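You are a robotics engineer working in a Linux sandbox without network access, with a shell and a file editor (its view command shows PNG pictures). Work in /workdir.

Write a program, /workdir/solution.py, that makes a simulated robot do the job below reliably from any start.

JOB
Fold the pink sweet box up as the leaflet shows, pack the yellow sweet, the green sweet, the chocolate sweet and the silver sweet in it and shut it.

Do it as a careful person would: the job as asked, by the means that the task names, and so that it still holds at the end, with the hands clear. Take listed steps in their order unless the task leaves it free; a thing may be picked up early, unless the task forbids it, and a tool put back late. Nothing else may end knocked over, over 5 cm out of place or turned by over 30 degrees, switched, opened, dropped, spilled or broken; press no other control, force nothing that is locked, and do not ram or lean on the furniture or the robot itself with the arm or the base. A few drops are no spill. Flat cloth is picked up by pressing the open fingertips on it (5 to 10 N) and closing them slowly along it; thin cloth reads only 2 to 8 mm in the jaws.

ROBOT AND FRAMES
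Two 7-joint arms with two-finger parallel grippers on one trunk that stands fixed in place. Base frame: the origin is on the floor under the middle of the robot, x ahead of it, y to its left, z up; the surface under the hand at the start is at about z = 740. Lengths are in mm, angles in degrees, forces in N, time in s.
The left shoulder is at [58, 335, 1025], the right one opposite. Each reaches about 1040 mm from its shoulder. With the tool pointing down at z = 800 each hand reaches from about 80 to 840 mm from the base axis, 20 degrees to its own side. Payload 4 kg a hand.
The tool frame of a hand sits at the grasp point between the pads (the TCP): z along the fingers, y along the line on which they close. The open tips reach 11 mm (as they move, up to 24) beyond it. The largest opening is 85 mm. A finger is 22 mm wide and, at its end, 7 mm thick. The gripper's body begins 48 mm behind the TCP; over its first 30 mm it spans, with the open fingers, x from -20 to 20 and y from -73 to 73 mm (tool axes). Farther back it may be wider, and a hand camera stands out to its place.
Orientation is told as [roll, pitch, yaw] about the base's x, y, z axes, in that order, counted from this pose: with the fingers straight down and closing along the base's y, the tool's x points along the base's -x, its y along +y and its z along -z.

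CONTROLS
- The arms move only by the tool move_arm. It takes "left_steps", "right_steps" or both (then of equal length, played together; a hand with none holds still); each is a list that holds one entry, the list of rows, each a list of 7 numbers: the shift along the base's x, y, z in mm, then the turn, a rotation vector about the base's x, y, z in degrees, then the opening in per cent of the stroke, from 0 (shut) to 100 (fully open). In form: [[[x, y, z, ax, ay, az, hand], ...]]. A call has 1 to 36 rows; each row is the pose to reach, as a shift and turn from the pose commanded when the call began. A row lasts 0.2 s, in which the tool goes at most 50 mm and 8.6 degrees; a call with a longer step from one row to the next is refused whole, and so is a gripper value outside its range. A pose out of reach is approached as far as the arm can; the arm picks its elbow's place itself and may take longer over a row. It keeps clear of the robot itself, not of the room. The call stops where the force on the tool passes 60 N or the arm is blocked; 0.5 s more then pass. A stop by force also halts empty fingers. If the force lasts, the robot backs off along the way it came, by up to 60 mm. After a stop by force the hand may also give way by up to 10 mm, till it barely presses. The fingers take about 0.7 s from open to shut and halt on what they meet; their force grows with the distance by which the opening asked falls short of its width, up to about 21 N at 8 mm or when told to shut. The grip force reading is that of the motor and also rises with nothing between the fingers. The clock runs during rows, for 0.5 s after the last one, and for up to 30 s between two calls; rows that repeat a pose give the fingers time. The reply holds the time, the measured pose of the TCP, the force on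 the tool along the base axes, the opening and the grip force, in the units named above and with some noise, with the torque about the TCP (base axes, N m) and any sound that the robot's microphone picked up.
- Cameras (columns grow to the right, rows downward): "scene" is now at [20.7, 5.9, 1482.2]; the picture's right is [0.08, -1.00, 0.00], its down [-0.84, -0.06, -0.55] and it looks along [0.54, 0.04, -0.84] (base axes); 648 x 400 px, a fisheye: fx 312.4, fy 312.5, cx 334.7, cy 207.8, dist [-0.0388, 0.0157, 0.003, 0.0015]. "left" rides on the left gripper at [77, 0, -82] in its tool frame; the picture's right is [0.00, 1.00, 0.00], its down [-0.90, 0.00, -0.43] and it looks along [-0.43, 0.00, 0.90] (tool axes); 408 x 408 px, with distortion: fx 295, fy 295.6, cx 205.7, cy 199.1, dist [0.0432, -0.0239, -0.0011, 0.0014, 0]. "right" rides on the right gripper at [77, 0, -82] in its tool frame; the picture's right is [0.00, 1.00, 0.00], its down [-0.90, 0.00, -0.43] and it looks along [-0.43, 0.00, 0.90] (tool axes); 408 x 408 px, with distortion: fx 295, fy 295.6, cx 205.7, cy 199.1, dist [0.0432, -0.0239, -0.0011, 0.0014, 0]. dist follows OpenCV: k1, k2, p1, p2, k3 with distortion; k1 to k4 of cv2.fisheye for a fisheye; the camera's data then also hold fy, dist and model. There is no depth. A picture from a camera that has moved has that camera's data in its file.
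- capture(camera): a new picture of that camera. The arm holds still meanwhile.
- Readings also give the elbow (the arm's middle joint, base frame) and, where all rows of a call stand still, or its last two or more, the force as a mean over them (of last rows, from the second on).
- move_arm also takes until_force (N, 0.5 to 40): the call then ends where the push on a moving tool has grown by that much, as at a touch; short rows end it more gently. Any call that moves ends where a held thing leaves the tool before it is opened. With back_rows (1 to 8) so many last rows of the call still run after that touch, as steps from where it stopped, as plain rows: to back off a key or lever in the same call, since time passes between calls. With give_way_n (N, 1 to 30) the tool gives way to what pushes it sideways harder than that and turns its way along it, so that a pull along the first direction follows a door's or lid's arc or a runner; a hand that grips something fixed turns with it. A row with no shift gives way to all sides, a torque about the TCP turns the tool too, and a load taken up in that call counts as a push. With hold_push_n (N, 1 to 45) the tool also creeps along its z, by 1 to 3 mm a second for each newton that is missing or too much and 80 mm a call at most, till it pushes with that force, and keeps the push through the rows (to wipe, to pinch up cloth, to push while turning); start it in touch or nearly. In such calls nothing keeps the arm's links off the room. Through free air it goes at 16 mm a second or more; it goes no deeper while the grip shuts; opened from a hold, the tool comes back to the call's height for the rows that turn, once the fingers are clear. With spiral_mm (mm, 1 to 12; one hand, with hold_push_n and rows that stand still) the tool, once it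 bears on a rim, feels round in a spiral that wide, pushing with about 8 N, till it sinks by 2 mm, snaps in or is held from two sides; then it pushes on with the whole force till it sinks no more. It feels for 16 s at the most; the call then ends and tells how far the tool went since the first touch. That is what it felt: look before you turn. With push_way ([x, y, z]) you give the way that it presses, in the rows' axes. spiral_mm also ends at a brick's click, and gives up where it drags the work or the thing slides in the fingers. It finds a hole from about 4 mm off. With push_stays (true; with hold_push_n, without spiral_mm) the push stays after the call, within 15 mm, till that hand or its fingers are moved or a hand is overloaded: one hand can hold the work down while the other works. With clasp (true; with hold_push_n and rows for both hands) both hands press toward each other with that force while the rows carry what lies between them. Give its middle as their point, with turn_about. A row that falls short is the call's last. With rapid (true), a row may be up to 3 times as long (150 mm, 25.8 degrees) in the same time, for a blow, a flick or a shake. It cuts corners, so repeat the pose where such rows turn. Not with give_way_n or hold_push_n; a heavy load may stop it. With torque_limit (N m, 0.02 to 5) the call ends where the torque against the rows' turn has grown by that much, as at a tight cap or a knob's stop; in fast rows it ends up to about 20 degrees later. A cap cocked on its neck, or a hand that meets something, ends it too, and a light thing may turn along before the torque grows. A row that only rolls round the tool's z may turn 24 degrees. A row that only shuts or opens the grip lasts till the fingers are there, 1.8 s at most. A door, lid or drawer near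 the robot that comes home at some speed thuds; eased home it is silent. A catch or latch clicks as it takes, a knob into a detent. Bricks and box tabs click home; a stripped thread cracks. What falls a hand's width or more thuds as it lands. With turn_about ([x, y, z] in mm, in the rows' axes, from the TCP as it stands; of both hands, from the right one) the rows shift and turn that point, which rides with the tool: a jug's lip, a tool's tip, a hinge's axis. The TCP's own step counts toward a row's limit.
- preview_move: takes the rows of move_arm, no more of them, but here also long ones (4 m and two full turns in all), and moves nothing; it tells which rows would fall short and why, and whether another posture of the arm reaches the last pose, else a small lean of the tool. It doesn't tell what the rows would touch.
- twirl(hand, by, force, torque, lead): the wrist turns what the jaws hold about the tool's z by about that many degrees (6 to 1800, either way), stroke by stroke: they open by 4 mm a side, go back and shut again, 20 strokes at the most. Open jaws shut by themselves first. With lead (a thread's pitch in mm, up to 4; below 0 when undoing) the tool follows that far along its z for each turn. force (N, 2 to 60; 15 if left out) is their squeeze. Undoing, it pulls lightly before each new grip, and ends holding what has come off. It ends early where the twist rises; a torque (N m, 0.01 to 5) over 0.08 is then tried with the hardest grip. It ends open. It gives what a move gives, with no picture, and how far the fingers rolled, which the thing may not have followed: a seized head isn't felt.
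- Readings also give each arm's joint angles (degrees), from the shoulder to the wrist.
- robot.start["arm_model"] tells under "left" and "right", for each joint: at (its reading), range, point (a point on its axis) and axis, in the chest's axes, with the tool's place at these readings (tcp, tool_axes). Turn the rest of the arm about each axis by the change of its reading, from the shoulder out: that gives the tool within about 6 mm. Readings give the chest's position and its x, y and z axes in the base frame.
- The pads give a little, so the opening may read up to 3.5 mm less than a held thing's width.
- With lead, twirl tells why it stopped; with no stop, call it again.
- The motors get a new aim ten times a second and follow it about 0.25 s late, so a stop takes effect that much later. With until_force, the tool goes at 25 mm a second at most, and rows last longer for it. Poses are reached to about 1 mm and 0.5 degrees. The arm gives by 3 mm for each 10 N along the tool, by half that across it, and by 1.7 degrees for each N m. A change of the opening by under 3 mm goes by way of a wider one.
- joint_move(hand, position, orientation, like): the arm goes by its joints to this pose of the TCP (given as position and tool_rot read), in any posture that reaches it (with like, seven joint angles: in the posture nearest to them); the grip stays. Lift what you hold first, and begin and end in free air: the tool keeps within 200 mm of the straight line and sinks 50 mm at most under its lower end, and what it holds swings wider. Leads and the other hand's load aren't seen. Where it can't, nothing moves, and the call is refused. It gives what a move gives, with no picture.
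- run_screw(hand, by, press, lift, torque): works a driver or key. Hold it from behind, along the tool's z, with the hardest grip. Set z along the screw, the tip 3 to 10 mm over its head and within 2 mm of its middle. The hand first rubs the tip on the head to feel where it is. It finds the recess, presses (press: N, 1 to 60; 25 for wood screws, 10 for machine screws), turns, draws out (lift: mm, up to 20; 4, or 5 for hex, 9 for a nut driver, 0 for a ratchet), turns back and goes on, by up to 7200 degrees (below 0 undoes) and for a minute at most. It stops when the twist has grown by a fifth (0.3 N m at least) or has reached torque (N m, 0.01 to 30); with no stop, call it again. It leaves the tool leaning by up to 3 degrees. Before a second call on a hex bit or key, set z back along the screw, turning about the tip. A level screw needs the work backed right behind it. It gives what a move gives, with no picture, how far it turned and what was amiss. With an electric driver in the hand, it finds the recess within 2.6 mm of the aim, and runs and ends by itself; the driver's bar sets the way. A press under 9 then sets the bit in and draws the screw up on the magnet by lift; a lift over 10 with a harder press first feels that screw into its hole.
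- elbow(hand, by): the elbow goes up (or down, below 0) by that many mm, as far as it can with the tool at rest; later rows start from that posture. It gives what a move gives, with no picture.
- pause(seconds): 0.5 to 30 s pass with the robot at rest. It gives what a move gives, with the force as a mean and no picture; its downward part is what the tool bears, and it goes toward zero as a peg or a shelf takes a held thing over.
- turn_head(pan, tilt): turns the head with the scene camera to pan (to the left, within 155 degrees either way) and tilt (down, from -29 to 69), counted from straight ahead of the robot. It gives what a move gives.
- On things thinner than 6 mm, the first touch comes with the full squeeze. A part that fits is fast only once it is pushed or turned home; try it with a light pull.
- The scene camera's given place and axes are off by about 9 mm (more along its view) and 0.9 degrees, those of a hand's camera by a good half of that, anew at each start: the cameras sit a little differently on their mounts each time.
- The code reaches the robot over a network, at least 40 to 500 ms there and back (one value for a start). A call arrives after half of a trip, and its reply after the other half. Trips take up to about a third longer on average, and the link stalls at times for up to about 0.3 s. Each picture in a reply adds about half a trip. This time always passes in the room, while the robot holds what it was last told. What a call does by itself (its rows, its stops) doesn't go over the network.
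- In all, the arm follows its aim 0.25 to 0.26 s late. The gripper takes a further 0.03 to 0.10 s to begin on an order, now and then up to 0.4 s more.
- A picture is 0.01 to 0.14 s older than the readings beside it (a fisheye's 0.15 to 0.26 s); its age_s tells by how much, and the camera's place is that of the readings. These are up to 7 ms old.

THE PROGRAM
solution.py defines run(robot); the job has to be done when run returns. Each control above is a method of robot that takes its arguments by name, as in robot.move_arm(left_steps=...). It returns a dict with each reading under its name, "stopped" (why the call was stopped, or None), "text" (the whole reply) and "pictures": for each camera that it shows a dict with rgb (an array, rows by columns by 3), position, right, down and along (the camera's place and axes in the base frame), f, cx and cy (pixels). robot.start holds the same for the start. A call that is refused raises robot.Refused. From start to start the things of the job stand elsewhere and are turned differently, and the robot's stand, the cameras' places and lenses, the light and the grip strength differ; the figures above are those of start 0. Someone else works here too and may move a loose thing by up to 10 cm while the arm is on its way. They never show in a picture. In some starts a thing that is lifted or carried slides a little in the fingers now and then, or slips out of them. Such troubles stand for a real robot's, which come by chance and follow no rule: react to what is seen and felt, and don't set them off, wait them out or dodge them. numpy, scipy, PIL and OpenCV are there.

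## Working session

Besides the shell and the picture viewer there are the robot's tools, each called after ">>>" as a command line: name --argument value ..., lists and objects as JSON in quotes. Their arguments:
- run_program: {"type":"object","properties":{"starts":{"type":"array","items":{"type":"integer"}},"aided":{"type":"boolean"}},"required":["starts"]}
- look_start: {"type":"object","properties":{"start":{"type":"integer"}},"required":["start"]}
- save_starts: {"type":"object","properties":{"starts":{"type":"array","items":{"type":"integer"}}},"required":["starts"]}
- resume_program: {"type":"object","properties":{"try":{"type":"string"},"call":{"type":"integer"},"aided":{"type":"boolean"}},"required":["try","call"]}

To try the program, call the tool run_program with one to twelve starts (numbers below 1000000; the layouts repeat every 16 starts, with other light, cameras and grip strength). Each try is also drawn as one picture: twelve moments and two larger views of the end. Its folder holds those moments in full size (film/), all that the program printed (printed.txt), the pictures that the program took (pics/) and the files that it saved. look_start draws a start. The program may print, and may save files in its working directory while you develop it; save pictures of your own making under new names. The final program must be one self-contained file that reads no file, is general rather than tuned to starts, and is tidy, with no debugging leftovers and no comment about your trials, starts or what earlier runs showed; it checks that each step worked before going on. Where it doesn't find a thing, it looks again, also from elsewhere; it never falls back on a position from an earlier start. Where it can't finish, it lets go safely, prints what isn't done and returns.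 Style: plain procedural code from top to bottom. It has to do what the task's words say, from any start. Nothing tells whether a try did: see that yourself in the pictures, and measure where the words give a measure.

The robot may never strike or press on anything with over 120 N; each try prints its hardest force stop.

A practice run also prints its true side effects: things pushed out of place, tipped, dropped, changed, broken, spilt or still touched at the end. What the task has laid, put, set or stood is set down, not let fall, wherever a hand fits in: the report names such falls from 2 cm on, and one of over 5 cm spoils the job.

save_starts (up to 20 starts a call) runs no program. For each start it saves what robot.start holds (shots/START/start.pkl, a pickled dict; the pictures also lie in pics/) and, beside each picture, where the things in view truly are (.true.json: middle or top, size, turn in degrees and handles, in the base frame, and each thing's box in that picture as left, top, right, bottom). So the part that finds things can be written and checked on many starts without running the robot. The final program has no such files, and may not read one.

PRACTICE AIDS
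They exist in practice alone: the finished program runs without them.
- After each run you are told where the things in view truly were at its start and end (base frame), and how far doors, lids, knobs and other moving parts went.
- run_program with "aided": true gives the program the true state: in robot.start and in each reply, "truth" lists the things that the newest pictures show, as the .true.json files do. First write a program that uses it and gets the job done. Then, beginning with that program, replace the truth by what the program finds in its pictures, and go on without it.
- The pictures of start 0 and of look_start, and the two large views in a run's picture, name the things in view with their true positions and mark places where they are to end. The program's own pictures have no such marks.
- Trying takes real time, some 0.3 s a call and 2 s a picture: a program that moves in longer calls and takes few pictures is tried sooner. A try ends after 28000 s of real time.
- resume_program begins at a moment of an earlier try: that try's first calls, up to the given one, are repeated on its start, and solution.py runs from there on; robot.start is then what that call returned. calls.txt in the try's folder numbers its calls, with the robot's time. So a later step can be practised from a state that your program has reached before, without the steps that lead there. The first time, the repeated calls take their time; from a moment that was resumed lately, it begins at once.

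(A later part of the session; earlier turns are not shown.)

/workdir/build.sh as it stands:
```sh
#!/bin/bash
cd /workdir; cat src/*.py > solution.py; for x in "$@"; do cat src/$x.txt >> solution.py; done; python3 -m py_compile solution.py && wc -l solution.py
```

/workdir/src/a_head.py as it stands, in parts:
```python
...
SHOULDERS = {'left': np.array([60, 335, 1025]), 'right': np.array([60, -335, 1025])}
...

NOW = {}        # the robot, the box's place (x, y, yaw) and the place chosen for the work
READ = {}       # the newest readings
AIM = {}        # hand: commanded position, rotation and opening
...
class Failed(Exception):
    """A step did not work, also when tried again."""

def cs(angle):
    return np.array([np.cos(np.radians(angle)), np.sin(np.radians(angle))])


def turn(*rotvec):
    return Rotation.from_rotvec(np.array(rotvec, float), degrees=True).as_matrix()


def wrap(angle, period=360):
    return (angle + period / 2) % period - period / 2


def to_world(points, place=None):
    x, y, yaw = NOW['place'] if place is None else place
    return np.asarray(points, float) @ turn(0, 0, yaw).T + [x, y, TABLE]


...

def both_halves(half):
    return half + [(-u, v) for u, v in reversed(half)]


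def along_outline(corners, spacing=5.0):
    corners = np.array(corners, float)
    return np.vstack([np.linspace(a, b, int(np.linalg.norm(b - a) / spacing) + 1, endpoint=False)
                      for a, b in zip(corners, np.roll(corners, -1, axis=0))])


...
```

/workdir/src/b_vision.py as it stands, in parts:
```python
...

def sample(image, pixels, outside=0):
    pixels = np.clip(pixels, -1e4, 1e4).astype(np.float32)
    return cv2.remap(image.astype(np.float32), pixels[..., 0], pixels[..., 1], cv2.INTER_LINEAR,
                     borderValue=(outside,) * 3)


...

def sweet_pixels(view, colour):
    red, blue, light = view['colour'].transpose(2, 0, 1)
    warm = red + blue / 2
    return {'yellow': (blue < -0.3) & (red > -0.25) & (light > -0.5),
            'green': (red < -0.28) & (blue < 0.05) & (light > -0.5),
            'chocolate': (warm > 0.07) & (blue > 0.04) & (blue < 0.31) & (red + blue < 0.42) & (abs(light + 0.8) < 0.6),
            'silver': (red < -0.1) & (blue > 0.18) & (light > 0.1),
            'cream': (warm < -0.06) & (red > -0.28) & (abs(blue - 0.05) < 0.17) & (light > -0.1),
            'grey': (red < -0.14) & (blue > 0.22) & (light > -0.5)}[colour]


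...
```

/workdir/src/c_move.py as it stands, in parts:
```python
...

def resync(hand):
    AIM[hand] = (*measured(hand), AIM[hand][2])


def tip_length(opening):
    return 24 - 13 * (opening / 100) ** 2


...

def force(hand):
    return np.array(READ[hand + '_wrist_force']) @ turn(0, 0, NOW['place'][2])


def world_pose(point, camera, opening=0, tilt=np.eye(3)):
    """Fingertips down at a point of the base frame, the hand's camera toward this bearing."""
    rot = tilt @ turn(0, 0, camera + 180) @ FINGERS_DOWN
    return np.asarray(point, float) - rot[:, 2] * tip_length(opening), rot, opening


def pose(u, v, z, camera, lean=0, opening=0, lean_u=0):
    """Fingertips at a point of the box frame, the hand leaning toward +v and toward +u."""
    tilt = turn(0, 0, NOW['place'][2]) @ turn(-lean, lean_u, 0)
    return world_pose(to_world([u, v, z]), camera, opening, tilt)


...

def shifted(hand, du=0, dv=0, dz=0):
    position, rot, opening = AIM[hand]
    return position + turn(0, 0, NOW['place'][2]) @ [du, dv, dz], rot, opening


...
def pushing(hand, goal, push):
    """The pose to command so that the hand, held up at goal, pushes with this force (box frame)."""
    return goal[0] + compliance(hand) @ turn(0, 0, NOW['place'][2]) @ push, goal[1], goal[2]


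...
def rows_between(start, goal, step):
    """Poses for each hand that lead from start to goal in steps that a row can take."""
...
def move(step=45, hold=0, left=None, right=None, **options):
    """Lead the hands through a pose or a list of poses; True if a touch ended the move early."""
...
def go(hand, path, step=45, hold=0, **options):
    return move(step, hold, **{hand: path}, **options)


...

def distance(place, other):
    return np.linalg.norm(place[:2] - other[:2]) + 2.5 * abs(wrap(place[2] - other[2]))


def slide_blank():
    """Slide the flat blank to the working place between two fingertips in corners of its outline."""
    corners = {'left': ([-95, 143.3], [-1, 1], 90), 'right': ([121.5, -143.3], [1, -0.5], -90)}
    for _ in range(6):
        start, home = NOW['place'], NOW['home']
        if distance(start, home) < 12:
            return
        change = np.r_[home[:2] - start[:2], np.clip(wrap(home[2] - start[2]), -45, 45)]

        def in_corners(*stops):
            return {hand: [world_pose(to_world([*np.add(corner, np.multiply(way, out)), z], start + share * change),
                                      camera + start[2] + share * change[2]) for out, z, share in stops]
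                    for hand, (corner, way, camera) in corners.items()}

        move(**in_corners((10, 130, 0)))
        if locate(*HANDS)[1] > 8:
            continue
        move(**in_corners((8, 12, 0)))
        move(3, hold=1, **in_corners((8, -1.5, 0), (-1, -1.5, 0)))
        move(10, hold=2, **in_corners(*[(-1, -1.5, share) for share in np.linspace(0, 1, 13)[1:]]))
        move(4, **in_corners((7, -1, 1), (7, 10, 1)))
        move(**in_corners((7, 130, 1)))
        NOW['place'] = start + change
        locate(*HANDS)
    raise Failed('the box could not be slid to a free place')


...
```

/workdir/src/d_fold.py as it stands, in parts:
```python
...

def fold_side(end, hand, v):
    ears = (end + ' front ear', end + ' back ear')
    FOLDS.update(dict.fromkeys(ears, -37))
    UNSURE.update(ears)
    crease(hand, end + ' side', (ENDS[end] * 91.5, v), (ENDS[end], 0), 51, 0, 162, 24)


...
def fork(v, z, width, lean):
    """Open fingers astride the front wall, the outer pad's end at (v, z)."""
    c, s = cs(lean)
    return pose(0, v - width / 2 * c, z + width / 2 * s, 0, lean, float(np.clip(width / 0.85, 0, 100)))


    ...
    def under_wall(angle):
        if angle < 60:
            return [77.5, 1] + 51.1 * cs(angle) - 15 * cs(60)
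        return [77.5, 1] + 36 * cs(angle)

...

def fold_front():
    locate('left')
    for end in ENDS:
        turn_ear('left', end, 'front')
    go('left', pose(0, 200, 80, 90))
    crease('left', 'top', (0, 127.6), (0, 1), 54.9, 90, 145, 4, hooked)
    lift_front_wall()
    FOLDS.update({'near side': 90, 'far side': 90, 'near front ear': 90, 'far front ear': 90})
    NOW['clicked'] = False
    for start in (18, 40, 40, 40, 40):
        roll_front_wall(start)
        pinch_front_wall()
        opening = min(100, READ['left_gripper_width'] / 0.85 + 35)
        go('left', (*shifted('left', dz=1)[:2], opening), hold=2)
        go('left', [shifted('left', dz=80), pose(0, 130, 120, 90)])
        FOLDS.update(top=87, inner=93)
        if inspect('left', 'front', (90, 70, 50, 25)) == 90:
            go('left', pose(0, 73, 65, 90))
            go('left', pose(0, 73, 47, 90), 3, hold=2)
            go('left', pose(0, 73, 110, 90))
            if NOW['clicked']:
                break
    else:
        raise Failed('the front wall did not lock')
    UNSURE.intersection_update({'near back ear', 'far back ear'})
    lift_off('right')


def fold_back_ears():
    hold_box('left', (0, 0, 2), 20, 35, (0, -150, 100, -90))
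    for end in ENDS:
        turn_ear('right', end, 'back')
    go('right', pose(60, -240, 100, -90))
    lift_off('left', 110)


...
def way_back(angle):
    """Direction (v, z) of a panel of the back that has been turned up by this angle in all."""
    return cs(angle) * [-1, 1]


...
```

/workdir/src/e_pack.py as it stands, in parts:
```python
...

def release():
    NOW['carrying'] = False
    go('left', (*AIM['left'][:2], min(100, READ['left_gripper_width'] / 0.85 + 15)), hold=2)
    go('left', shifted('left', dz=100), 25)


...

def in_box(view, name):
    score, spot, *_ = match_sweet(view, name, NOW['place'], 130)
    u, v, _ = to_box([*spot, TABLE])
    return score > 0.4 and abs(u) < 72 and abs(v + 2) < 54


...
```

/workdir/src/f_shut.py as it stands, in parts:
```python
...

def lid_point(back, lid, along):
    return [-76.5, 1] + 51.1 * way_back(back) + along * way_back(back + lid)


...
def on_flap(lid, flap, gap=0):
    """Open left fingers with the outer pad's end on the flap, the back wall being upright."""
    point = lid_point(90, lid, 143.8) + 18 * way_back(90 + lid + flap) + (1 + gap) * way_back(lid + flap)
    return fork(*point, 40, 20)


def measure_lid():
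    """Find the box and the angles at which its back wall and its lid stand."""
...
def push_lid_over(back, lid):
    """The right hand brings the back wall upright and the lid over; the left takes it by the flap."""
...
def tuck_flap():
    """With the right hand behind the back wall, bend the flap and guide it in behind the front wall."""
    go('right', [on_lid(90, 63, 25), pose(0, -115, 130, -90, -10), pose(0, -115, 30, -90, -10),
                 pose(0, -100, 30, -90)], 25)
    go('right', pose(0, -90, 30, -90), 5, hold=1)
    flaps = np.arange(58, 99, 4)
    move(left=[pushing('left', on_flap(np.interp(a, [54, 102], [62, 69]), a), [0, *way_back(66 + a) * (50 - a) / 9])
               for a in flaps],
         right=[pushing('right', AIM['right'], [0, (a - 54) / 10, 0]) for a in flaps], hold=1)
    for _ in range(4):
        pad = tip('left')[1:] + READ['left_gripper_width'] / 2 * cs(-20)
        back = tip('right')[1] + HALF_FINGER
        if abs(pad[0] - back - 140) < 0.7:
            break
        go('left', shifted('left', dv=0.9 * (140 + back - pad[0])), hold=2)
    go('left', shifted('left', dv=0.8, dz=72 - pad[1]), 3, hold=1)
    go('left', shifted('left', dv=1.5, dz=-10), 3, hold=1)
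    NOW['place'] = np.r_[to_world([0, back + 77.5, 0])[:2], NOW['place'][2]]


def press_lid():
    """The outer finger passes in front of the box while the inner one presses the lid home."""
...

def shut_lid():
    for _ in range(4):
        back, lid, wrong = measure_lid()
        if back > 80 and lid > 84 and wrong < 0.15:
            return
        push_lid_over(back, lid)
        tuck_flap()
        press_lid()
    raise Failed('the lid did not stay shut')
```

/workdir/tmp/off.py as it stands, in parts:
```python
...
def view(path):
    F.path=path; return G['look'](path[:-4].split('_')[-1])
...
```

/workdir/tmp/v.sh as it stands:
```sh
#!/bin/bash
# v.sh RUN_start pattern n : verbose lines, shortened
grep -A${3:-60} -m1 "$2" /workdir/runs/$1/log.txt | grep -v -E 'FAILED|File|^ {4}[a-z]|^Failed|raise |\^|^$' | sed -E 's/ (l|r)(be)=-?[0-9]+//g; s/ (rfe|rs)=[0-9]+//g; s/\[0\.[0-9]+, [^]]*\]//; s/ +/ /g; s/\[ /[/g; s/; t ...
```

>>> run_program --starts '[8,12,7,9]' --aided true

```text
start 8: the program ran to its end; ended at 233 s after 120 calls; force stops 0; side effects: none; picture: runs/080_start8/film.png
truly, at the start (base frame, mm): pink sweet box middle [397.0, 12.0, 741.0], turned -163.0 degrees; yellow sweet middle [576.0, 314.0, 753.0], turned 146.0 degrees; pink sweet box inside top [398.0, 10.0, 743.0], turned -163.0 degrees; green sweet middle [514.0, 355.0, 753.0], turned 146.0 degrees; chocolate sweet middle [535.0, 253.0, 753.0], turned 146.0 degrees; silver sweet middle [473.0, 294.0, 752.0], turned 146.0 degrees; pink sweet box front wall middle [367.0, 109.0, 741.0], turned to -0.0 degrees (shut 90.0, open 0.0); pink sweet box right side middle [285.0, -23.0, 741.0], turned to 0.0 degrees (shut 90.0, open 0.0); pink sweet box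 back wall middle [427.0, -86.0, 741.0], turned to -0.0 degrees (shut 90.0, open 0.0); pink sweet box wall top middle [358.0, 137.0, 741.0], turned to -0.0 degrees (shut 90.0, open 0.0); pink sweet box right front ear middle [255.0, 75.0, 741.0], turned to -0.0 degrees (shut 90.0, open 0.0); pink sweet box left side middle [509.0, 46.0, 741.0], turned to 0.0 degrees (shut 90.0, open 0.0); pink sweet box inner wall middle [350.0, 164.0, 741.0], turned to -0.0 degrees (shut 90.0, open 0.0); pink sweet box right back ear middle [315.0, -120.0, 741.0], turned to 0.0 degrees (shut 90.0, open 0.0); pink sweet box left front ear middle [479.0, 144.0, 741.0], turned to -0.0 degrees (shut 90.0, open 0.0); pink sweet box left back ear middle [539.0, -51.0, 741.0], turned to 0.0 degrees (shut 90.0, open 0.0)
truly, at the end (base frame, mm): pink sweet box middle [400.0, -170.0, 741.0], turned 179.0 degrees; yellow sweet middle [576.0, 314.0, 753.0], turned 146.0 degrees; pink sweet box inside top [400.0, -172.0, 743.0], turned 179.0 degrees; green sweet middle [514.0, 355.0, 753.0], turned 146.0 degrees; chocolate sweet middle [535.0, 253.0, 753.0], turned 146.0 degrees; silver sweet middle [473.0, 294.0, 752.0], turned 146.0 degrees; pink sweet box wall top middle [401.0, -97.0, 793.0], turned to 88.3 degrees (shut 90.0, open 0.0); pink sweet box back wall middle [398.0, -272.0, 742.0], turned to 0.3 degrees (shut 90.0, open 0.0); pink sweet box lid middle [396.0, -369.0, 742.0], turned to -0.3 degrees (shut 90.0, open 0.0); pink sweet box left back ear middle [507.0, -268.0, 767.0], turned to -38.2 degrees (shut 90.0, open 0.0); pink sweet box right back ear middle [289.0, -264.0, 767.0], turned to -38.1 degrees (shut 90.0, open 0.0); pink sweet box inner wall middle [401.0, -100.0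, 768.0], turned to 90.9 degrees (shut 90.0, open 0.0); pink sweet box front wall middle [401.0, -93.0, 767.0], turned to 89.4 degrees (shut 90.0, open 0.0); pink sweet box right front ear middle [339.0, -96.0, 767.0], turned to 89.6 degrees (shut 90.0, open 0.0); pink sweet box left front ear middle [463.0, -98.0, 767.0], turned to 89.6 degrees (shut 90.0, open 0.0); pink sweet box left lid wing middle [503.0, -374.0, 742.0], turned to 0.0 degrees (shut 90.0, open 0.0)
truly, parts that move: pink sweet box front wall turns from 90 (shut) to 0 (open) degrees: -0 at the start, -0 to 90.2 on the way, 89.4 at the end; pink sweet box right side turns from 90 (shut) to 0 (open) degrees: 0 at the start, 0 to 161.4 on the way, 89.7 at the end; pink sweet box back wall turns from 90 (shut) to 0 (open) degrees: -0 at the start, -0 to 0.3 on the way, 0.3 at the end; pink sweet box wall top turns from 90 (shut) to 0 (open) degrees: -0 at the start, -0 to 134.1 on the way, 88.3 at the end; pink sweet box right front ear turns from 90 (shut) to 0 (open) degrees: -0 at the start, -78.8 to 147.7 on the way, 89.6 at the end; pink sweet box left side turns from 90 (shut) to 0 (open) degrees: 0 at the start, 0 to 161.5 on the way, 89.6 at the end; pink sweet box inner wall turns from 90 (shut) to 0 (open) degrees: -0 at the start, -0 to 109.1 on the way, 90.9 at the end; pink sweet box right back ear turns from 90 (shut) to 0 (open) degrees: 0 at the start, -78.9 to 0.1 on the way, -38.1 at the end
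Stopped, as stop after fold_front. Not done: folding it up, packing the sweets, shutting the lid.

start 12: the program ran to its end; ended at 287 s after 122 calls; force stops 0; side effects: none; picture: runs/080_start12/film.png
truly, at the start (base frame, mm): pink sweet box middle [471.0, -122.0, 741.0], turned -177.0 degrees; yellow sweet middle [637.0, 182.0, 753.0], turned 153.0 degrees; pink sweet box inside top [471.0, -124.0, 743.0], turned -177.0 degrees; green sweet middle [570.0, 215.0, 753.0], turned 153.0 degrees; chocolate sweet middle [603.0, 116.0, 753.0], turned 153.0 degrees; silver sweet middle [537.0, 149.0, 752.0], turned 153.0 degrees; pink sweet box back wall middle [476.0, -224.0, 741.0], turned to -0.0 degrees (shut 90.0, open 0.0); sweets tray middle [587.0, 165.0, 746.0], turned 153.0 degrees; pink sweet box left back ear middle [592.0, -218.0, 741.0], turned to 0.0 degrees (shut 90.0, open 0.0); pink sweet box lid middle [480.0, -321.0, 741.0], turned to 0.0 degrees (shut 90.0, open 0.0); pink sweet box left side middle [588.0, -117.0, 741.0], turned to 0.0 degrees (shut 90.0, open 0.0); pink sweet box left lid wing middle [587.0, -319.0, 741.0], turned to 0.0 degrees (shut 90.0, open 0.0); pink sweet box right back ear middle [359.0, -229.0, 741.0], turned to 0.0 degrees (shut 90.0, open 0.0); pink sweet box right side middle [354.0, -127.0, 741.0], turned to 0.0 degrees (shut 90.0, open 0.0); pink sweet box right lid wing middle [374.0, -329.0, 741.0], turned to 0.0 degrees (shut 90.0, open 0.0); pink sweet box inner wall middle [463.0, 37.0, 741.0], turned to -0.0 degrees (shut 90.0, open 0.0)
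truly, at the end (base frame, mm): pink sweet box middle [448.0, -146.0, 741.0], turned 179.0 degrees; yellow sweet middle [637.0, 182.0, 753.0], turned 153.0 degrees; pink sweet box inside top [448.0, -147.0, 743.0], turned 179.0 degrees; green sweet middle [570.0, 215.0, 753.0], turned 153.0 degrees; chocolate sweet middle [603.0, 116.0, 753.0], turned 153.0 degrees; silver sweet middle [537.0, 149.0, 752.0], turned 153.0 degrees; pink sweet box wall top middle [449.0, -72.0, 793.0], turned to 87.6 degrees (shut 90.0, open 0.0); pink sweet box back wall middle [447.0, -248.0, 742.0], turned to 0.1 degrees (shut 90.0, open 0.0); pink sweet box lid middle [446.0, -345.0, 742.0], turned to -0.2 degrees (shut 90.0, open 0.0); pink sweet box right back ear middle [337.0, -240.0, 767.0], turned to -39.1 degrees (shut 90.0, open 0.0); pink sweet box left back ear middle [556.0, -242.0, 767.0], turned to -39.1 degrees (shut 90.0, open 0.0); pink sweet box inner wall middle [449.0, -76.0, 768.0], turned to 91.6 degrees (shut 90.0, open 0.0); pink sweet box front wall middle [449.0, -69.0, 767.0], turned to 89.4 degrees (shut 90.0, open 0.0); pink sweet box right front ear middle [387.0, -71.0, 767.0], turned to 89.6 degrees (shut 90.0, open 0.0); pink sweet box left front ear middle [511.0, -73.0, 767.0], turned to 89.6 degrees (shut 90.0, open 0.0); pink sweet box right lid wing middle [339.0, -347.0, 742.0], turned to -0.0 degrees (shut 90.0, open 0.0)
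truly, parts that move: pink sweet box back wall turns from 90 (shut) to 0 (open) degrees: -0 at the start, -0 to 0.7 on the way, 0.1 at the end; pink sweet box left back ear turns from 90 (shut) to 0 (open) degrees: 0 at the start, -78.9 to 0.1 on the way, -39.1 at the end; pink sweet box lid turns from 90 (shut) to 0 (open) degrees: 0 at the start, -0.3 to 0 on the way, -0.2 at the end; pink sweet box left side turns from 90 (shut) to 0 (open) degrees: 0 at the start, 0 to 161.6 on the way, 89.9 at the end; pink sweet box left lid wing turns from 90 (shut) to 0 (open) degrees: 0 at the start, 0 to 0 on the way, 0 at the end; pink sweet box right back ear turns from 90 (shut) to 0 (open) degrees: 0 at the start, -78.8 to 0.2 on the way, -39.1 at the end; pink sweet box right side turns from 90 (shut) to 0 (open) degrees: 0 at the start, 0 to 161.5 on the way, 90 at the end; pink sweet box right lid wing turns from 90 (shut) to 0 (open) degrees: 0 at the start, 0 to 0 on the way, -0 at the end
Stopped, as stop after fold_front. Not done: folding it up, packing the sweets, shutting the lid.

start 7: the program ran to its end; ended at 254 s after 122 calls; force stops 0; side effects: none; picture: runs/080_start7/film.png
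truly, at the start (base frame, mm): pink sweet box middle [405.0, -164.0, 741.0], turned -171.0 degrees; yellow sweet middle [500.0, 163.0, 753.0], turned 57.0 degrees; pink sweet box inside top [405.0, -166.0, 743.0], turned -171.0 degrees; green sweet middle [540.0, 225.0, 753.0], turned 57.0 degrees; chocolate sweet middle [438.0, 204.0, 753.0], turned 57.0 degrees; silver sweet middle [478.0, 266.0, 752.0], turned 57.0 degrees; pink sweet box front wall middle [390.0, -63.0, 741.0], turned to -0.0 degrees (shut 90.0, open 0.0); pink sweet box left front ear middle [505.0, -45.0, 741.0], turned to -0.0 degrees (shut 90.0, open 0.0); pink sweet box left side middle [521.0, -147.0, 741.0], turned to 0.0 degrees (shut 90.0, open 0.0); sweets tray middle [489.0, 214.0, 746.0], turned 57.0 degrees; pink sweet box wall top middle [385.0, -35.0, 741.0], turned to -0.0 degrees (shut 90.0, open 0.0); pink sweet box inner wall middle [381.0, -7.0, 741.0], turned to -0.0 degrees (shut 90.0, open 0.0); sweet box leaflet middle [676.0, -214.0, 873.0], turned -85.0 degrees; pink sweet box back wall middle [421.0, -265.0, 741.0], turned to -0.0 degrees (shut 90.0, open 0.0); pink sweet box left back ear middle [536.0, -247.0, 741.0], turned to 0.0 degrees (shut 90.0, open 0.0); pink sweet box right front ear middle [274.0, -81.0, 741.0], turned to -0.0 degrees (shut 90.0, open 0.0)
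truly, at the end (base frame, mm): pink sweet box middle [360.0, -193.0, 741.0], turned 179.0 degrees; yellow sweet middle [500.0, 163.0, 753.0], turned 57.0 degrees; pink sweet box inside top [360.0, -195.0, 743.0], turned 179.0 degrees; green sweet middle [540.0, 225.0, 753.0], turned 57.0 degrees; chocolate sweet middle [438.0, 204.0, 753.0], turned 57.0 degrees; silver sweet middle [478.0, 266.0, 752.0], turned 57.0 degrees; pink sweet box wall top middle [361.0, -120.0, 793.0], turned to 89.1 degrees (shut 90.0, open 0.0); pink sweet box back wall middle [359.0, -296.0, 742.0], turned to 0.2 degrees (shut 90.0, open 0.0); pink sweet box lid middle [358.0, -393.0, 742.0], turned to -0.3 degrees (shut 90.0, open 0.0); pink sweet box left back ear middle [468.0, -290.0, 767.0], turned to -38.7 degrees (shut 90.0, open 0.0); pink sweet box right back ear middle [250.0, -288.0, 767.0], turned to -38.7 degrees (shut 90.0, open 0.0); pink sweet box inner wall middle [361.0, -124.0, 768.0], turned to 90.1 degrees (shut 90.0, open 0.0); pink sweet box front wall middle [361.0, -117.0, 767.0], turned to 89.4 degrees (shut 90.0, open 0.0); pink sweet box right front ear middle [299.0, -119.0, 767.0], turned to 89.6 degrees (shut 90.0, open 0.0); pink sweet box left front ear middle [423.0, -121.0, 767.0], turned to 89.6 degrees (shut 90.0, open 0.0); pink sweet box right lid wing middle [251.0, -395.0, 742.0], turned to 0.0 degrees (shut 90.0, open 0.0)
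truly, parts that move: pink sweet box front wall turns from 90 (shut) to 0 (open) degrees: -0 at the start, -0 to 90.5 on the way, 89.4 at the end; pink sweet box left front ear turns from 90 (shut) to 0 (open) degrees: -0 at the start, -78.8 to 149.9 on the way, 89.6 at the end; pink sweet box left side turns from 90 (shut) to 0 (open) degrees: 0 at the start, 0 to 161.5 on the way, 90.2 at the end; pink sweet box wall top turns from 90 (shut) to 0 (open) degrees: -0 at the start, -0 to 134 on the way, 89.1 at the end; pink sweet box inner wall turns from 90 (shut) to 0 (open) degrees: -0 at the start, -0 to 108.9 on the way, 90.1 at the end; pink sweet box back wall turns from 90 (shut) to 0 (open) degrees: -0 at the start, -0 to 2.2 on the way, 0.2 at the end; pink sweet box left back ear turns from 90 (shut) to 0 (open) degrees: 0 at the start, -78.9 to 0.1 on the way, -38.7 at the end; pink sweet box right front ear turns from 90 (shut) to 0 (open) degrees: -0 at the start, -78.8 to 146.2 on the way, 89.6 at the end
Stopped, as stop after fold_front. Not done: folding it up, packing the sweets, shutting the lid.

start 9: the program ran to its end; ended at 269 s after 119 calls; force stops 0; side effects: none; picture: runs/080_start9/film.png
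truly, at the start (base frame, mm): pink sweet box middle [350.0, -192.0, 741.0], turned -174.0 degrees; yellow sweet middle [457.0, 71.0, 753.0], turned 27.0 degrees; pink sweet box inside top [350.0, -194.0, 743.0], turned -174.0 degrees; green sweet middle [523.0, 105.0, 753.0], turned 27.0 degrees; chocolate sweet middle [423.0, 137.0, 753.0], turned 27.0 degrees; silver sweet middle [489.0, 171.0, 752.0], turned 27.0 degrees; pink sweet box left back ear middle [477.0, -282.0, 741.0], turned to 0.0 degrees (shut 90.0, open 0.0); pink sweet box left side middle [466.0, -180.0, 741.0], turned to 0.0 degrees (shut 90.0, open 0.0); sweet box leaflet middle [740.0, -198.0, 873.0], turned -83.0 degrees; pink sweet box left lid wing middle [477.0, -383.0, 741.0], turned to 0.0 degrees (shut 90.0, open 0.0); sweets tray middle [473.0, 121.0, 746.0], turned 27.0 degrees; pink sweet box back wall middle [361.0, -294.0, 741.0], turned to -0.0 degrees (shut 90.0, open 0.0); pink sweet box lid middle [371.0, -391.0, 741.0], turned to 0.0 degrees (shut 90.0, open 0.0); pink sweet box left front ear middle [456.0, -78.0, 741.0], turned to -0.0 degrees (shut 90.0, open 0.0); pink sweet box lid flap middle [380.0, -483.0, 741.0], turned to 0.0 degrees (shut 90.0, open 0.0); pink sweet box front wall middle [339.0, -91.0, 741.0], turned to -0.0 degrees (shut 90.0, open 0.0)
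truly, at the end (base frame, mm): pink sweet box middle [365.0, -210.0, 741.0], turned 180.0 degrees; yellow sweet middle [457.0, 71.0, 753.0], turned 27.0 degrees; pink sweet box inside top [365.0, -212.0, 743.0], turned 180.0 degrees; green sweet middle [523.0, 105.0, 753.0], turned 27.0 degrees; chocolate sweet middle [423.0, 137.0, 753.0], turned 27.0 degrees; silver sweet middle [489.0, 171.0, 752.0], turned 27.0 degrees; pink sweet box wall top middle [365.0, -137.0, 793.0], turned to 88.0 degrees (shut 90.0, open 0.0); pink sweet box back wall middle [364.0, -313.0, 742.0], turned to 0.2 degrees (shut 90.0, open 0.0); pink sweet box lid middle [363.0, -410.0, 742.0], turned to -0.3 degrees (shut 90.0, open 0.0); pink sweet box left back ear middle [474.0, -306.0, 767.0], turned to -39.1 degrees (shut 90.0, open 0.0); pink sweet box right back ear middle [255.0, -305.0, 767.0], turned to -38.6 degrees (shut 90.0, open 0.0); pink sweet box inner wall middle [365.0, -141.0, 768.0], turned to 91.2 degrees (shut 90.0, open 0.0); pink sweet box front wall middle [365.0, -134.0, 767.0], turned to 89.4 degrees (shut 90.0, open 0.0); pink sweet box right front ear middle [303.0, -137.0, 767.0], turned to 89.6 degrees (shut 90.0, open 0.0); pink sweet box left front ear middle [427.0, -137.0, 767.0], turned to 89.6 degrees (shut 90.0, open 0.0); pink sweet box left lid wing middle [470.0, -414.0, 742.0], turned to -0.0 degrees (shut 90.0, open 0.0)
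truly, parts that move: pink sweet box left back ear turns from 90 (shut) to 0 (open) degrees: 0 at the start, -78.8 to 0 on the way, -39.1 at the end; pink sweet box left side turns from 90 (shut) to 0 (open) degrees: 0 at the start, 0 to 161.6 on the way, 89.8 at the end; pink sweet box left lid wing turns from 90 (shut) to 0 (open) degrees: 0 at the start, 0 to 0 on the way, -0 at the end; pink sweet box back wall turns from 90 (shut) to 0 (open) degrees: -0 at the start, -0 to 0.3 on the way, 0.2 at the end; pink sweet box lid turns from 90 (shut) to 0 (open) degrees: 0 at the start, -0.3 to 0 on the way, -0.3 at the end; pink sweet box left front ear turns from 90 (shut) to 0 (open) degrees: -0 at the start, -78.8 to 97.6 on the way, 89.6 at the end; pink sweet box lid flap turns from 90 (shut) to 0 (open) degrees: 0 at the start, 0 to 0 on the way, 0 at the end; pink sweet box front wall turns from 90 (shut) to 0 (open) degrees: -0 at the start, -0 to 90.5 on the way, 89.4 at the end
Stopped, as stop after fold_front. Not done: folding it up, packing the sweets, shutting the lid.
```

```bash
cd /workdir && for s in 8 12 7 9; do echo "--- $s"; tmp/v.sh 080_start$s "inspect front 22" 44 170 | awk '/== fold_front/{print; exit} {print}'; done
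```

```text
--- 8
 193 inspect front 22 err [0.2 1.2 -0. ] fw=24 iw=3 lfe=77 ls=82 wt=71
 199 . 101 l tip [-0.1 92. 27.5] F [0.2 -0.6 0.4] w85.3 fw=24 iw=3 lfe=77 ls=82 wt=71 
 203 . 102 l tip [0.2 43.1 60.8] F [-0.3 3.9 1. ] w85.3 fw=84 iw=3 lfe=92 ls=82 wt=67 
 209 . 103 l tip [0.8 64.7 17.3] F [0.3 0.6 5.4] w26.5 fw=89 iw=57 lfe=90 ls=90 wt=98 
 210 . 104 l tip [0.9 64.3 14. ] F [0.5 -1.9 2.9] w28.4 fw=89 iw=57 lfe=90 ls=90 wt=98 
 211 . 105 l tip [0.5 63.9 10. ] F [0. -1.8 2.4] w28.4 fw=89 iw=59 lfe=90 ls=90 wt=98 
 213 . 106 l tip [0.3 73.2 10.8] F [-1.7 2.1 -1.8] w9.2 fw=90 iw=109 lfe=90 ls=90 wt=71 
 213 ! call 107 move_arm ['heard: click, click']
 215 . 107 l tip [0.2 73.3 5.3] F [0. -1.9 -1.9] w9.2 fw=90 iw=95 lfe=90 ls=90 wt=85 
 220 inspect front 90 err [-3.9 1.7 0.9] fw=90 iw=94 ls=90 wt=85
 229 == fold_front call 117 j7 {'left': 152.7, 'right': 59.1, 'el': 276.1} fw=89 iw=91 ls=90 wt=88
--- 12
 234 inspect front 22 err [0.1 -0.3 -0.4] fw=24 iw=4 lfe=79 ls=83 wt=72
 240 . 101 l tip [-2.1 89.7 27.1] F [0. -1.5 -0.2] w85.2 fw=24 iw=4 lfe=79 ls=83 wt=72 
 245 . 102 l tip [0.7 39.5 58.4] F [0.1 3.7 -1.2] w85.2 fw=91 iw=4 lfe=101 ls=83 wt=64 
 251 . 103 l tip [1.8 64.1 19.5] F [-0.6 6.6 9.7] w28.9 fw=90 iw=50 lfe=92 ls=91 wt=99 
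 253 . 104 l tip [1.9 63.4 16.2] F [0.2 4.8 4.9] w30.0 fw=90 iw=51 lfe=91 ls=91 wt=99 
 254 . 105 l tip [2.2 63.8 11. ] F [-1.4 4.9 7.7] w29.5 fw=90 iw=55 lfe=90 ls=91 wt=99 
 256 . 106 l tip [1.9 67.3 9.8] F [4. -2.2 -4.8] w23.2 fw=89 iw=72 lfe=90 ls=91 wt=90 
 258 . 107 l tip [1.3 68.7 10.8] F [2.8 -2.5 -7.4] w21.0 fw=89 iw=81 lfe=90 ls=90 wt=84 
 260 . 108 l tip [1. 74.3 12.1] F [0.9 3.7 -8. ] w9.1 fw=90 iw=108 lfe=90 ls=90 wt=72 
 260 ! call 109 move_arm ['heard: click, click']
 263 . 109 l tip [1.3 73.5 9.3] F [-0.1 5.8 3.9] w10.5 fw=90 iw=94 lfe=90 ls=90 wt=85 
 268 inspect front 90 err [-1.9 0.4 0.5] fw=90 iw=94 ls=90 wt=85
 281 == fold_front call 119 j7 {'left': 157.7, 'right': 60.0, 'el': 328.8} fw=89 iw=92 ls=90 wt=88
--- 7
 204 inspect front 22 err [0.4 0.4 -0.3] fw=24 iw=3 lfe=79 ls=83 wt=72
 209 . 100 l tip [2.2 90.6 26.5] F [-0.1 1.2 0. ] w84.9 fw=24 iw=3 lfe=79 ls=83 wt=72 
 213 . 101 l tip [2. 41.3 58.9] F [0.2 4.7 0.3] w84.9 fw=88 iw=3 lfe=96 ls=83 wt=65 
 220 . 102 l tip [1.4 63.5 18. ] F [-0.2 4.5 8.9] w28.8 fw=90 iw=51 lfe=91 ls=91 wt=99 
 221 . 103 l tip [1.4 62.7 15. ] F [-1.2 1.9 5. ] w30.3 fw=90 iw=51 lfe=90 ls=91 wt=98 
 222 . 104 l tip [2.2 63.2 9.7] F [1. 0.9 3.9] w29.4 fw=90 iw=55 lfe=90 ls=91 wt=99 
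 224 . 105 l tip [2. 66. 9.] F [1.2 -4.2 -5.4] w25.0 fw=89 iw=65 lfe=90 ls=90 wt=95 
 226 . 106 l tip [1.2 68.3 10.2] F [1.1 -6.3 -9.1] w21.6 fw=89 iw=78 lfe=90 ls=90 wt=86 
 227 . 107 l tip [0.9 69.7 12.3] F [1.6 -5.5 -8.9] w19.2 fw=89 iw=85 lfe=90 ls=90 wt=81 
 229 . 108 l tip [0.5 74. 16. ] F [0.9 -2.3 -10.8] w10.9 bw=2 fw=90 iw=109 lfe=90 ls=90 wt=70 
 229 ! call 109 move_arm ['heard: click, click']
 232 . 109 l tip [4.4 74.2 10.4] F [-1. 6.4 5.2] w10.2 fw=90 iw=94 lfe=90 ls=90 wt=86 
 238 inspect front 90 err [-3. 0.3 0.9] fw=90 iw=94 ls=90 wt=86
 247 == fold_front call 119 j7 {'left': 157.4, 'right': 42.4, 'el': 234.8} fw=89 iw=90 ls=90 wt=89
--- 9
 221 inspect front 22 err [-0.2 -0.2 -0.6] fw=24 lfe=78 ls=83 wt=72
 228 . 99 l tip [0.4 89.2 29.6] F [-0.5 0.2 0.1] w85.1 fw=24 lfe=78 ls=83 wt=72 
 232 . 100 l tip [0.8 40.6 59. ] F [-0.1 4.1 -1.7] w85.1 fw=88 lfe=98 ls=83 wt=65 
 238 . 101 l tip [0.6 64.5 18.7] F [-0.2 4.9 6.7] w26.8 fw=90 iw=54 lfe=90 ls=90 wt=99 
 240 . 102 l tip [0.3 64.1 14.8] F [-1.3 3.2 4.1] w27.3 fw=90 iw=56 lfe=90 ls=90 wt=98 
 241 . 103 l tip [0.9 64. 12.2] F [-0.4 3.5 6. ] w26.8 fw=90 iw=58 lfe=90 ls=90 wt=98 
 243 . 104 l tip [0.3 70.7 12.6] F [1.1 5.8 3.3] w14.3 fw=90 iw=101 lfe=90 ls=90 wt=72 
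 244 . 105 l tip [0.4 73.2 12.7] F [2. 3.5 -1.8] w9.0 fw=90 iw=108 lfe=90 ls=90 wt=72 
 244 ! call 106 move_arm ['heard: click, click']
 247 . 106 l tip [0.4 73.2 5.2] F [-2.7 3.4 1.3] w9.0 fw=90 iw=95 lfe=90 ls=90 wt=85 
 252 inspect front 90 err [-4.3 1.6 0.3] fw=90 iw=94 ls=90 wt=85
 263 == fold_front call 116 j7 {'left': 154.0, 'right': 39.4, 'el': 219.3} fw=89 iw=91 ls=90 wt=88
```

```bash
cd /workdir && ./build.sh && awk 'length>110{print FILENAME":"FNR": "length": "$0}' src/*.py; python3 -m pyflakes solution.py 2>/dev/null || echo "(no pyflakes)"; python3 - <<'E'
import ast,collections
t=ast.parse(open('/workdir/solution.py').read())
names=collections.Counter(n.id for n in ast.walk(t) if isinstance(n,ast.Name) and isinstance(n.ctx,ast.Load))
for n in t.body:
    if isinstance(n,ast.FunctionDef) and not names[n.name]: print('unused',n.name)
    if isinstance(n,ast.Assign):
        for x in n.targets:
            if isinstance(x,ast.Name) and not names[x.id]: print('unused',x.id)
for f in ast.walk(t):
    if isinstance(f,ast.FunctionDef):
        loads={n.id for n in ast.walk(f) if isinstance(n,ast.Name) and isinstance(n.ctx,ast.Load)}
        st={n.id for n in ast.walk(f) if isinstance(n,ast.Name) and isinstance(n.ctx,ast.Store)}|{a.arg for a in f.args.args}
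        u=st-loads-{'_'}
        if u: print(f.name,u)
        if f in t.body and not ast.get_docstring(f): print('nodoc',f.name,end='; ')
E
```

```text
1145 solution.py
src/a_head.py:25: 112:     'chocolate': ([(-20, 20), (20, 20), (20, -20), (-20, -20)], range(0, 90, 3), (18, 22), [(0, 40), (90, 40)]),
src/b_vision.py:176: 113:     reach = np.linalg.norm(origins[:, None] + [[140, 80], [30, -35]] - SHOULDERS['left'][:2], axis=2).max(axis=1)
src/b_vision.py:187: 120:             'chocolate': (warm > 0.07) & (blue > 0.04) & (blue < 0.31) & (red + blue < 0.42) & (abs(light + 0.8) < 0.6),
src/b_vision.py:201: 118:     free = cv2.blur(sample(sweet_pixels(view, 'grey'), seen), (int(150 / cell),) * 2) < (0.1 if radius > 200 else 0.3)
src/b_vision.py:251: 112:     return max(((45 + wrap(yaw + a - 45, 180), width, spare) for a, width in shape[3] for spare in (8, 11, 15)),
src/c_move.py:93: 113:         rows += rows_between(rows[-1], {hand: path[min(i, len(path) - 1)] for hand, path in paths.items()}, step)
src/c_move.py:237: 116:             return {hand: [world_pose(to_world([*np.add(corner, np.multiply(way, out)), z], start + share * change),
src/d_fold.py:139: 112:     """Raise the front wall from the angle start with one finger and turn the inner wall down with the other."""
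src/d_fold.py:154: 112:     go('left', [pushing('left', fork(*under_wall(a), 85, 30), [0, -4, 0]) for a in range(start, 91, 5)], hold=1)
src/f_shut.py:56: 116:     move(left=[pushing('left', on_flap(np.interp(a, [54, 102], [62, 69]), a), [0, *way_back(66 + a) * (50 - a) / 9])
(no pyflakes)
unused run
nodoc cs; nodoc turn; nodoc wrap; nodoc to_world; nodoc to_box; nodoc both_halves; nodoc along_outline; nodoc sample; nodoc grid; nodoc silhouette; nodoc sweet_pixels; nodoc measured; nodoc resync; nodoc tip_length; nodoc force; nodoc shifted; nodoc turn_between; nodoc go; nodoc park; nodoc distance; nodoc fold_side; nodoc fold_front; nodoc fold_back_ears; nodoc look_down; nodoc release; nodoc in_box; nodoc pack_sweets; nodoc lid_point; nodoc shut_lid; nodoc run; 
```

```bash
cd /workdir && for f in runs/0[5-8]*_start*/log.txt; do grep -H -E "moved ([8-9]|[0-9][0-9]+)\." $f | cut -c1-140; done | head -30; ls runs | tail -5; cat runs/079_start8/calls.txt | head -5; ls runs/079_start8
```

```text
runs/051_start14/log.txt:  57  locate 28 ('left',) moved 106.2 err [ 2.   0.1 -0.3] mis [0.02, 0.02]
runs/051_start14/log.txt:  74  locate 40 ('left',) moved 105.5 err [ 2.3 -0.  -0.1] mis [0.02, 0.01]
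runs/051_start14/log.txt:  90  locate 52 ('left',) moved 104.8 err [1.9 0.1 0. ] mis [0.02, 0.02]
runs/051_start14/log.txt: 106  locate 64 ('left',) moved 104.4 err [2.2 0.6 0.2] mis [0.02, 0.02]
runs/051_start14/log.txt: 122  locate 76 ('left',) moved 104.4 err [ 2.7  0.9 -0.6] mis [0.02, 0.02]
runs/051_start14/log.txt: 139  locate 88 ('left',) moved 104.3 err [ 1.6 -0.1 -0.5] mis [0.02, 0.02]
runs/051_start7/log.txt:  64  locate 28 ('left',) moved 46.5 err [-0.1  0.4 -0.8] mis [0.02, 0.01]
runs/051_start7/log.txt:  81  locate 40 ('left',) moved 27.3 err [-0.5 -0.1 -0.4] mis [0.02, 0.01]
runs/051_start7/log.txt:  98  locate 52 ('left',) moved 24.0 err [-0.7  0.3 -0.6] mis [0.01, 0.02]
runs/051_start7/log.txt: 114  locate 64 ('left',) moved 23.1 err [-0.4  0.4 -0.6] mis [0.02, 0.02]
runs/051_start7/log.txt: 131  locate 76 ('left',) moved 22.4 err [-0.5 -0.1 -0.7] mis [0.02, 0.02]
runs/051_start7/log.txt: 147  locate 88 ('left',) moved 22.7 err [-0.7  0.3  0.3] mis [0.02, 0.02]
runs/053_start7/log.txt:  66  locate 28 ('left', 'right') moved 72.1 err [-0.3  0.1 -0.2] mis [0.01, 0.01, 0.0]
runs/070_start14/log.txt: 395  locate 220 ('left',) moved 18.2 err [ 2.7 33.9  0.5] mis [0.13, 0.03]
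runs/079_start12/log.txt: 569  locate 256 ('left',) moved 8.4 err [ 3.9  3.2 -1.3] mis [0.05, 0.02]
runs/079_start12/log.txt: 612  locate 280 ('left',) moved 8.0 err [0.2 0.7 0.1] mis [0.06, 0.15]
079_start9
080_start12
080_start7
080_start8
080_start9
1 1.3 s turn_head
2 4.0 s move_arm
3 10.2 s joint_move
4 25.1 s joint_move
5 26.1 s turn_head
calls.txt
film
film.png
log.txt
pics
printed.txt
solution.py
```

```bash
cd /workdir && cp -r src tmp/src_080 && python3 - <<'E'
def sub(p, pairs):
    s=open(p).read()
    for a,b in pairs:
        assert s.count(a)==1,(p,a,s.count(a))
        s=s.replace(a,b)
    open(p,'w').write(s)

sub('src/a_head.py',[
("""    'chocolate': ([(-20, 20), (20, 20), (20, -20), (-20, -20)], range(0, 90, 3), (18, 22), [(0, 40), (90, 40)]),
""","""    'chocolate': ([(-20, 20), (20, 20), (20, -20), (-20, -20)], range(0, 90, 3), (18, 22),
                  [(0, 40), (90, 40)]),
"""),
("""NOW = {}        # the robot, the box's place (x, y, yaw) and the place chosen for the work
""","""NOW = {}        # 'robot', the box's 'place' (x, y, yaw), its working place 'home', 'clicked', 'carrying'
"""),
("""def cs(angle):
""","""def cs(angle):
    \"\"\"Cosine and sine.\"\"\"
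"""),
("""def turn(*rotvec):
""","""def turn(*rotvec):
    \"\"\"The matrix of a rotation vector.\"\"\"
"""),
("""def both_halves(half):
""","""def both_halves(half):
    \"\"\"An outline from its half on the +u side.\"\"\"
"""),
("""def along_outline(corners, spacing=5.0):
""","""def along_outline(corners, spacing=5.0):
    \"\"\"Evenly spaced points round a polygon.\"\"\"
"""),
])
sub('src/b_vision.py',[
("""    reach = np.linalg.norm(origins[:, None] + [[140, 80], [30, -35]] - SHOULDERS['left'][:2], axis=2).max(axis=1)
""","""    farthest = origins[:, None] + [[140, 80], [30, -35]]
    reach = np.linalg.norm(farthest - SHOULDERS['left'][:2], axis=2).max(axis=1)
"""),
("""def sweet_pixels(view, colour):
    red, blue, light = view['colour'].transpose(2, 0, 1)
    warm = red + blue / 2
""","""def sweet_pixels(view, colour):
    \"\"\"The pixels that have a sweet's colour, that of its underside (cream) or that of the room (grey).\"\"\"
    red, blue, light = view['colour'].transpose(2, 0, 1)
    warm, dark = red + blue / 2, abs(light + 0.8) < 0.6
"""),
("(red + blue < 0.42) & (abs(light + 0.8) < 0.6),","(red + blue < 0.42) & dark,"),
("""    free = cv2.blur(sample(sweet_pixels(view, 'grey'), seen), (int(150 / cell),) * 2) < (0.1 if radius > 200 else 0.3)
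""","""    off_table = cv2.blur(sample(sweet_pixels(view, 'grey'), seen), (int(150 / cell),) * 2)
    free = off_table < (0.1 if radius > 200 else 0.3)
"""),
("""    return max(((45 + wrap(yaw + a - 45, 180), width, spare) for a, width in shape[3] for spare in (8, 11, 15)),
               key=merit)
""","""    grips = [(45 + wrap(yaw + a - 45, 180), width, spare) for a, width in shape[3] for spare in (8, 11, 15)]
    return max(grips, key=merit)
"""),
("""def sample(image, pixels, outside=0):
""","""def sample(image, pixels, outside=0):
    \"\"\"The image's values at these pixels.\"\"\"
"""),
])
sub('src/c_move.py',[
("""        rows += rows_between(rows[-1], {hand: path[min(i, len(path) - 1)] for hand, path in paths.items()}, step)
""","""        goal = {hand: path[min(i, len(path) - 1)] for hand, path in paths.items()}
        rows += rows_between(rows[-1], goal, step)
"""),
("""            return {hand: [world_pose(to_world([*np.add(corner, np.multiply(way, out)), z], start + share * change),
                                      camera + start[2] + share * change[2]) for out, z, share in stops]
                    for hand, (corner, way, camera) in corners.items()}
""","""            places = [(out, z, start + share * change) for out, z, share in stops]
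            return {hand: [world_pose(to_world([u + du * out, v + dv * out, z], place), camera + place[2])
                           for out, z, place in places]
                    for hand, (u, v, du, dv, camera) in corners.items()}
"""),
("""    corners = {'left': ([-95, 143.3], [-1, 1], 90), 'right': ([121.5, -143.3], [1, -0.5], -90)}
""","""    corners = {'left': (-95, 143.3, -1, 1, 90), 'right': (121.5, -143.3, 1, -0.5, -90)}
"""),
("""def resync(hand):
""","""def resync(hand):
    \"\"\"After a stop the robot counts from the measured pose.\"\"\"
"""),
("""def tip_length(opening):
""","""def tip_length(opening):
    \"\"\"How far the fingertips reach beyond the TCP.\"\"\"
"""),
("""def force(hand):
""","""def force(hand):
    \"\"\"The force on the tool, in the box frame.\"\"\"
"""),
("""def shifted(hand, du=0, dv=0, dz=0):
""","""def shifted(hand, du=0, dv=0, dz=0):
    \"\"\"The commanded pose, shifted along the box's axes.\"\"\"
"""),
("""def distance(place, other):
""","""def distance(place, other):
    \"\"\"About how far the box's edges lie apart at two places.\"\"\"
"""),
])
sub('src/d_fold.py',[
('''    """Raise the front wall from the angle start with one finger and turn the inner wall down with the other."""
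''','''    """One finger raises the front wall from the angle start, the other turns the inner wall down."""
'''),
("""    go('left', [pushing('left', fork(*under_wall(a), 85, 30), [0, -4, 0]) for a in range(start, 91, 5)], hold=1)
""","""    raising = [pushing('left', fork(*under_wall(a), 85, 30), [0, -4, 0]) for a in range(start, 91, 5)]
    go('left', raising, hold=1)
"""),
("""def fold_side(end, hand, v):
""","""def fold_side(end, hand, v):
    \"\"\"Crease a side so far that it springs back to upright; this bends its ears outward.\"\"\"
"""),
("""def fold_front():
""","""def fold_front():
    \"\"\"Turn the front ears in and roll the front wall over them till its tabs click into the base.\"\"\"
"""),
("""def fold_back_ears():
""","""def fold_back_ears():
    \"\"\"Turn the back ears in.\"\"\"
"""),
])
sub('src/e_pack.py',[
("""def release():
""","""def release():
    \"\"\"Open the fingers a little and lift them off the sweet.\"\"\"
"""),
("""def in_box(view, name):
""","""def in_box(view, name):
    \"\"\"Whether the picture shows this sweet inside the box.\"\"\"
"""),
])
sub('src/f_shut.py',[
("""    flaps = np.arange(58, 99, 4)
    move(left=[pushing('left', on_flap(np.interp(a, [54, 102], [62, 69]), a), [0, *way_back(66 + a) * (50 - a) / 9])
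               for a in flaps],
""","""    flaps = np.arange(58, 99, 4)
    move(left=[pushing('left', on_flap(np.interp(a, [54, 102], [62, 69]), a),
                       [0, *way_back(66 + a) * (50 - a) / 9]) for a in flaps],
"""),
("""def lid_point(back, lid, along):
""","""def lid_point(back, lid, along):
    \"\"\"The point (v, z) of the lid this far from its hinge, at these angles of back wall and lid.\"\"\"
"""),
("""def shut_lid():
""","""def shut_lid():
    \"\"\"Shut the lid, again if need be, till the pictures show it shut with the hands clear.\"\"\"
"""),
])
E
./build.sh && awk 'length>110{print FILENAME":"FNR": "length": "$0}' src/*.py; sed -n '/^def shut_lid/,/^def let_go/p' solution.py
```

```text
1169 solution.py
def shut_lid():
    """Shut the lid, again if need be, till the pictures show it shut with the hands clear."""
    for _ in range(4):
        back, lid, wrong = measure_lid()
        if back > 80 and lid > 84 and wrong < 0.15:
            return
        push_lid_over(back, lid)
        tuck_flap()
        press_lid()
    raise Failed('the lid did not stay shut')


# ---------------------------------------------------------------- the job

def let_go():
```

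```bash
cd /workdir && python3 - <<'E'
p='src/f_shut.py'; s=open(p).read()
a=s[s.index("    for _ in range(4):\n        back, lid, wrong"):s.index("    raise Failed('the lid did not stay shut')\n")+len("    raise Failed('the lid did not stay shut')\n")]
b="""    for tries_left in range(4, -1, -1):
        back, lid, wrong = measure_lid()
        if back > 80 and lid > 84 and wrong < 0.15:
            return
        if not tries_left:
            raise Failed('the lid did not stay shut')
        push_lid_over(back, lid)
        tuck_flap()
        press_lid()
"""
open(p,'w').write(s.replace(a,b))
E
./build.sh
```

```text
1170 solution.py
```

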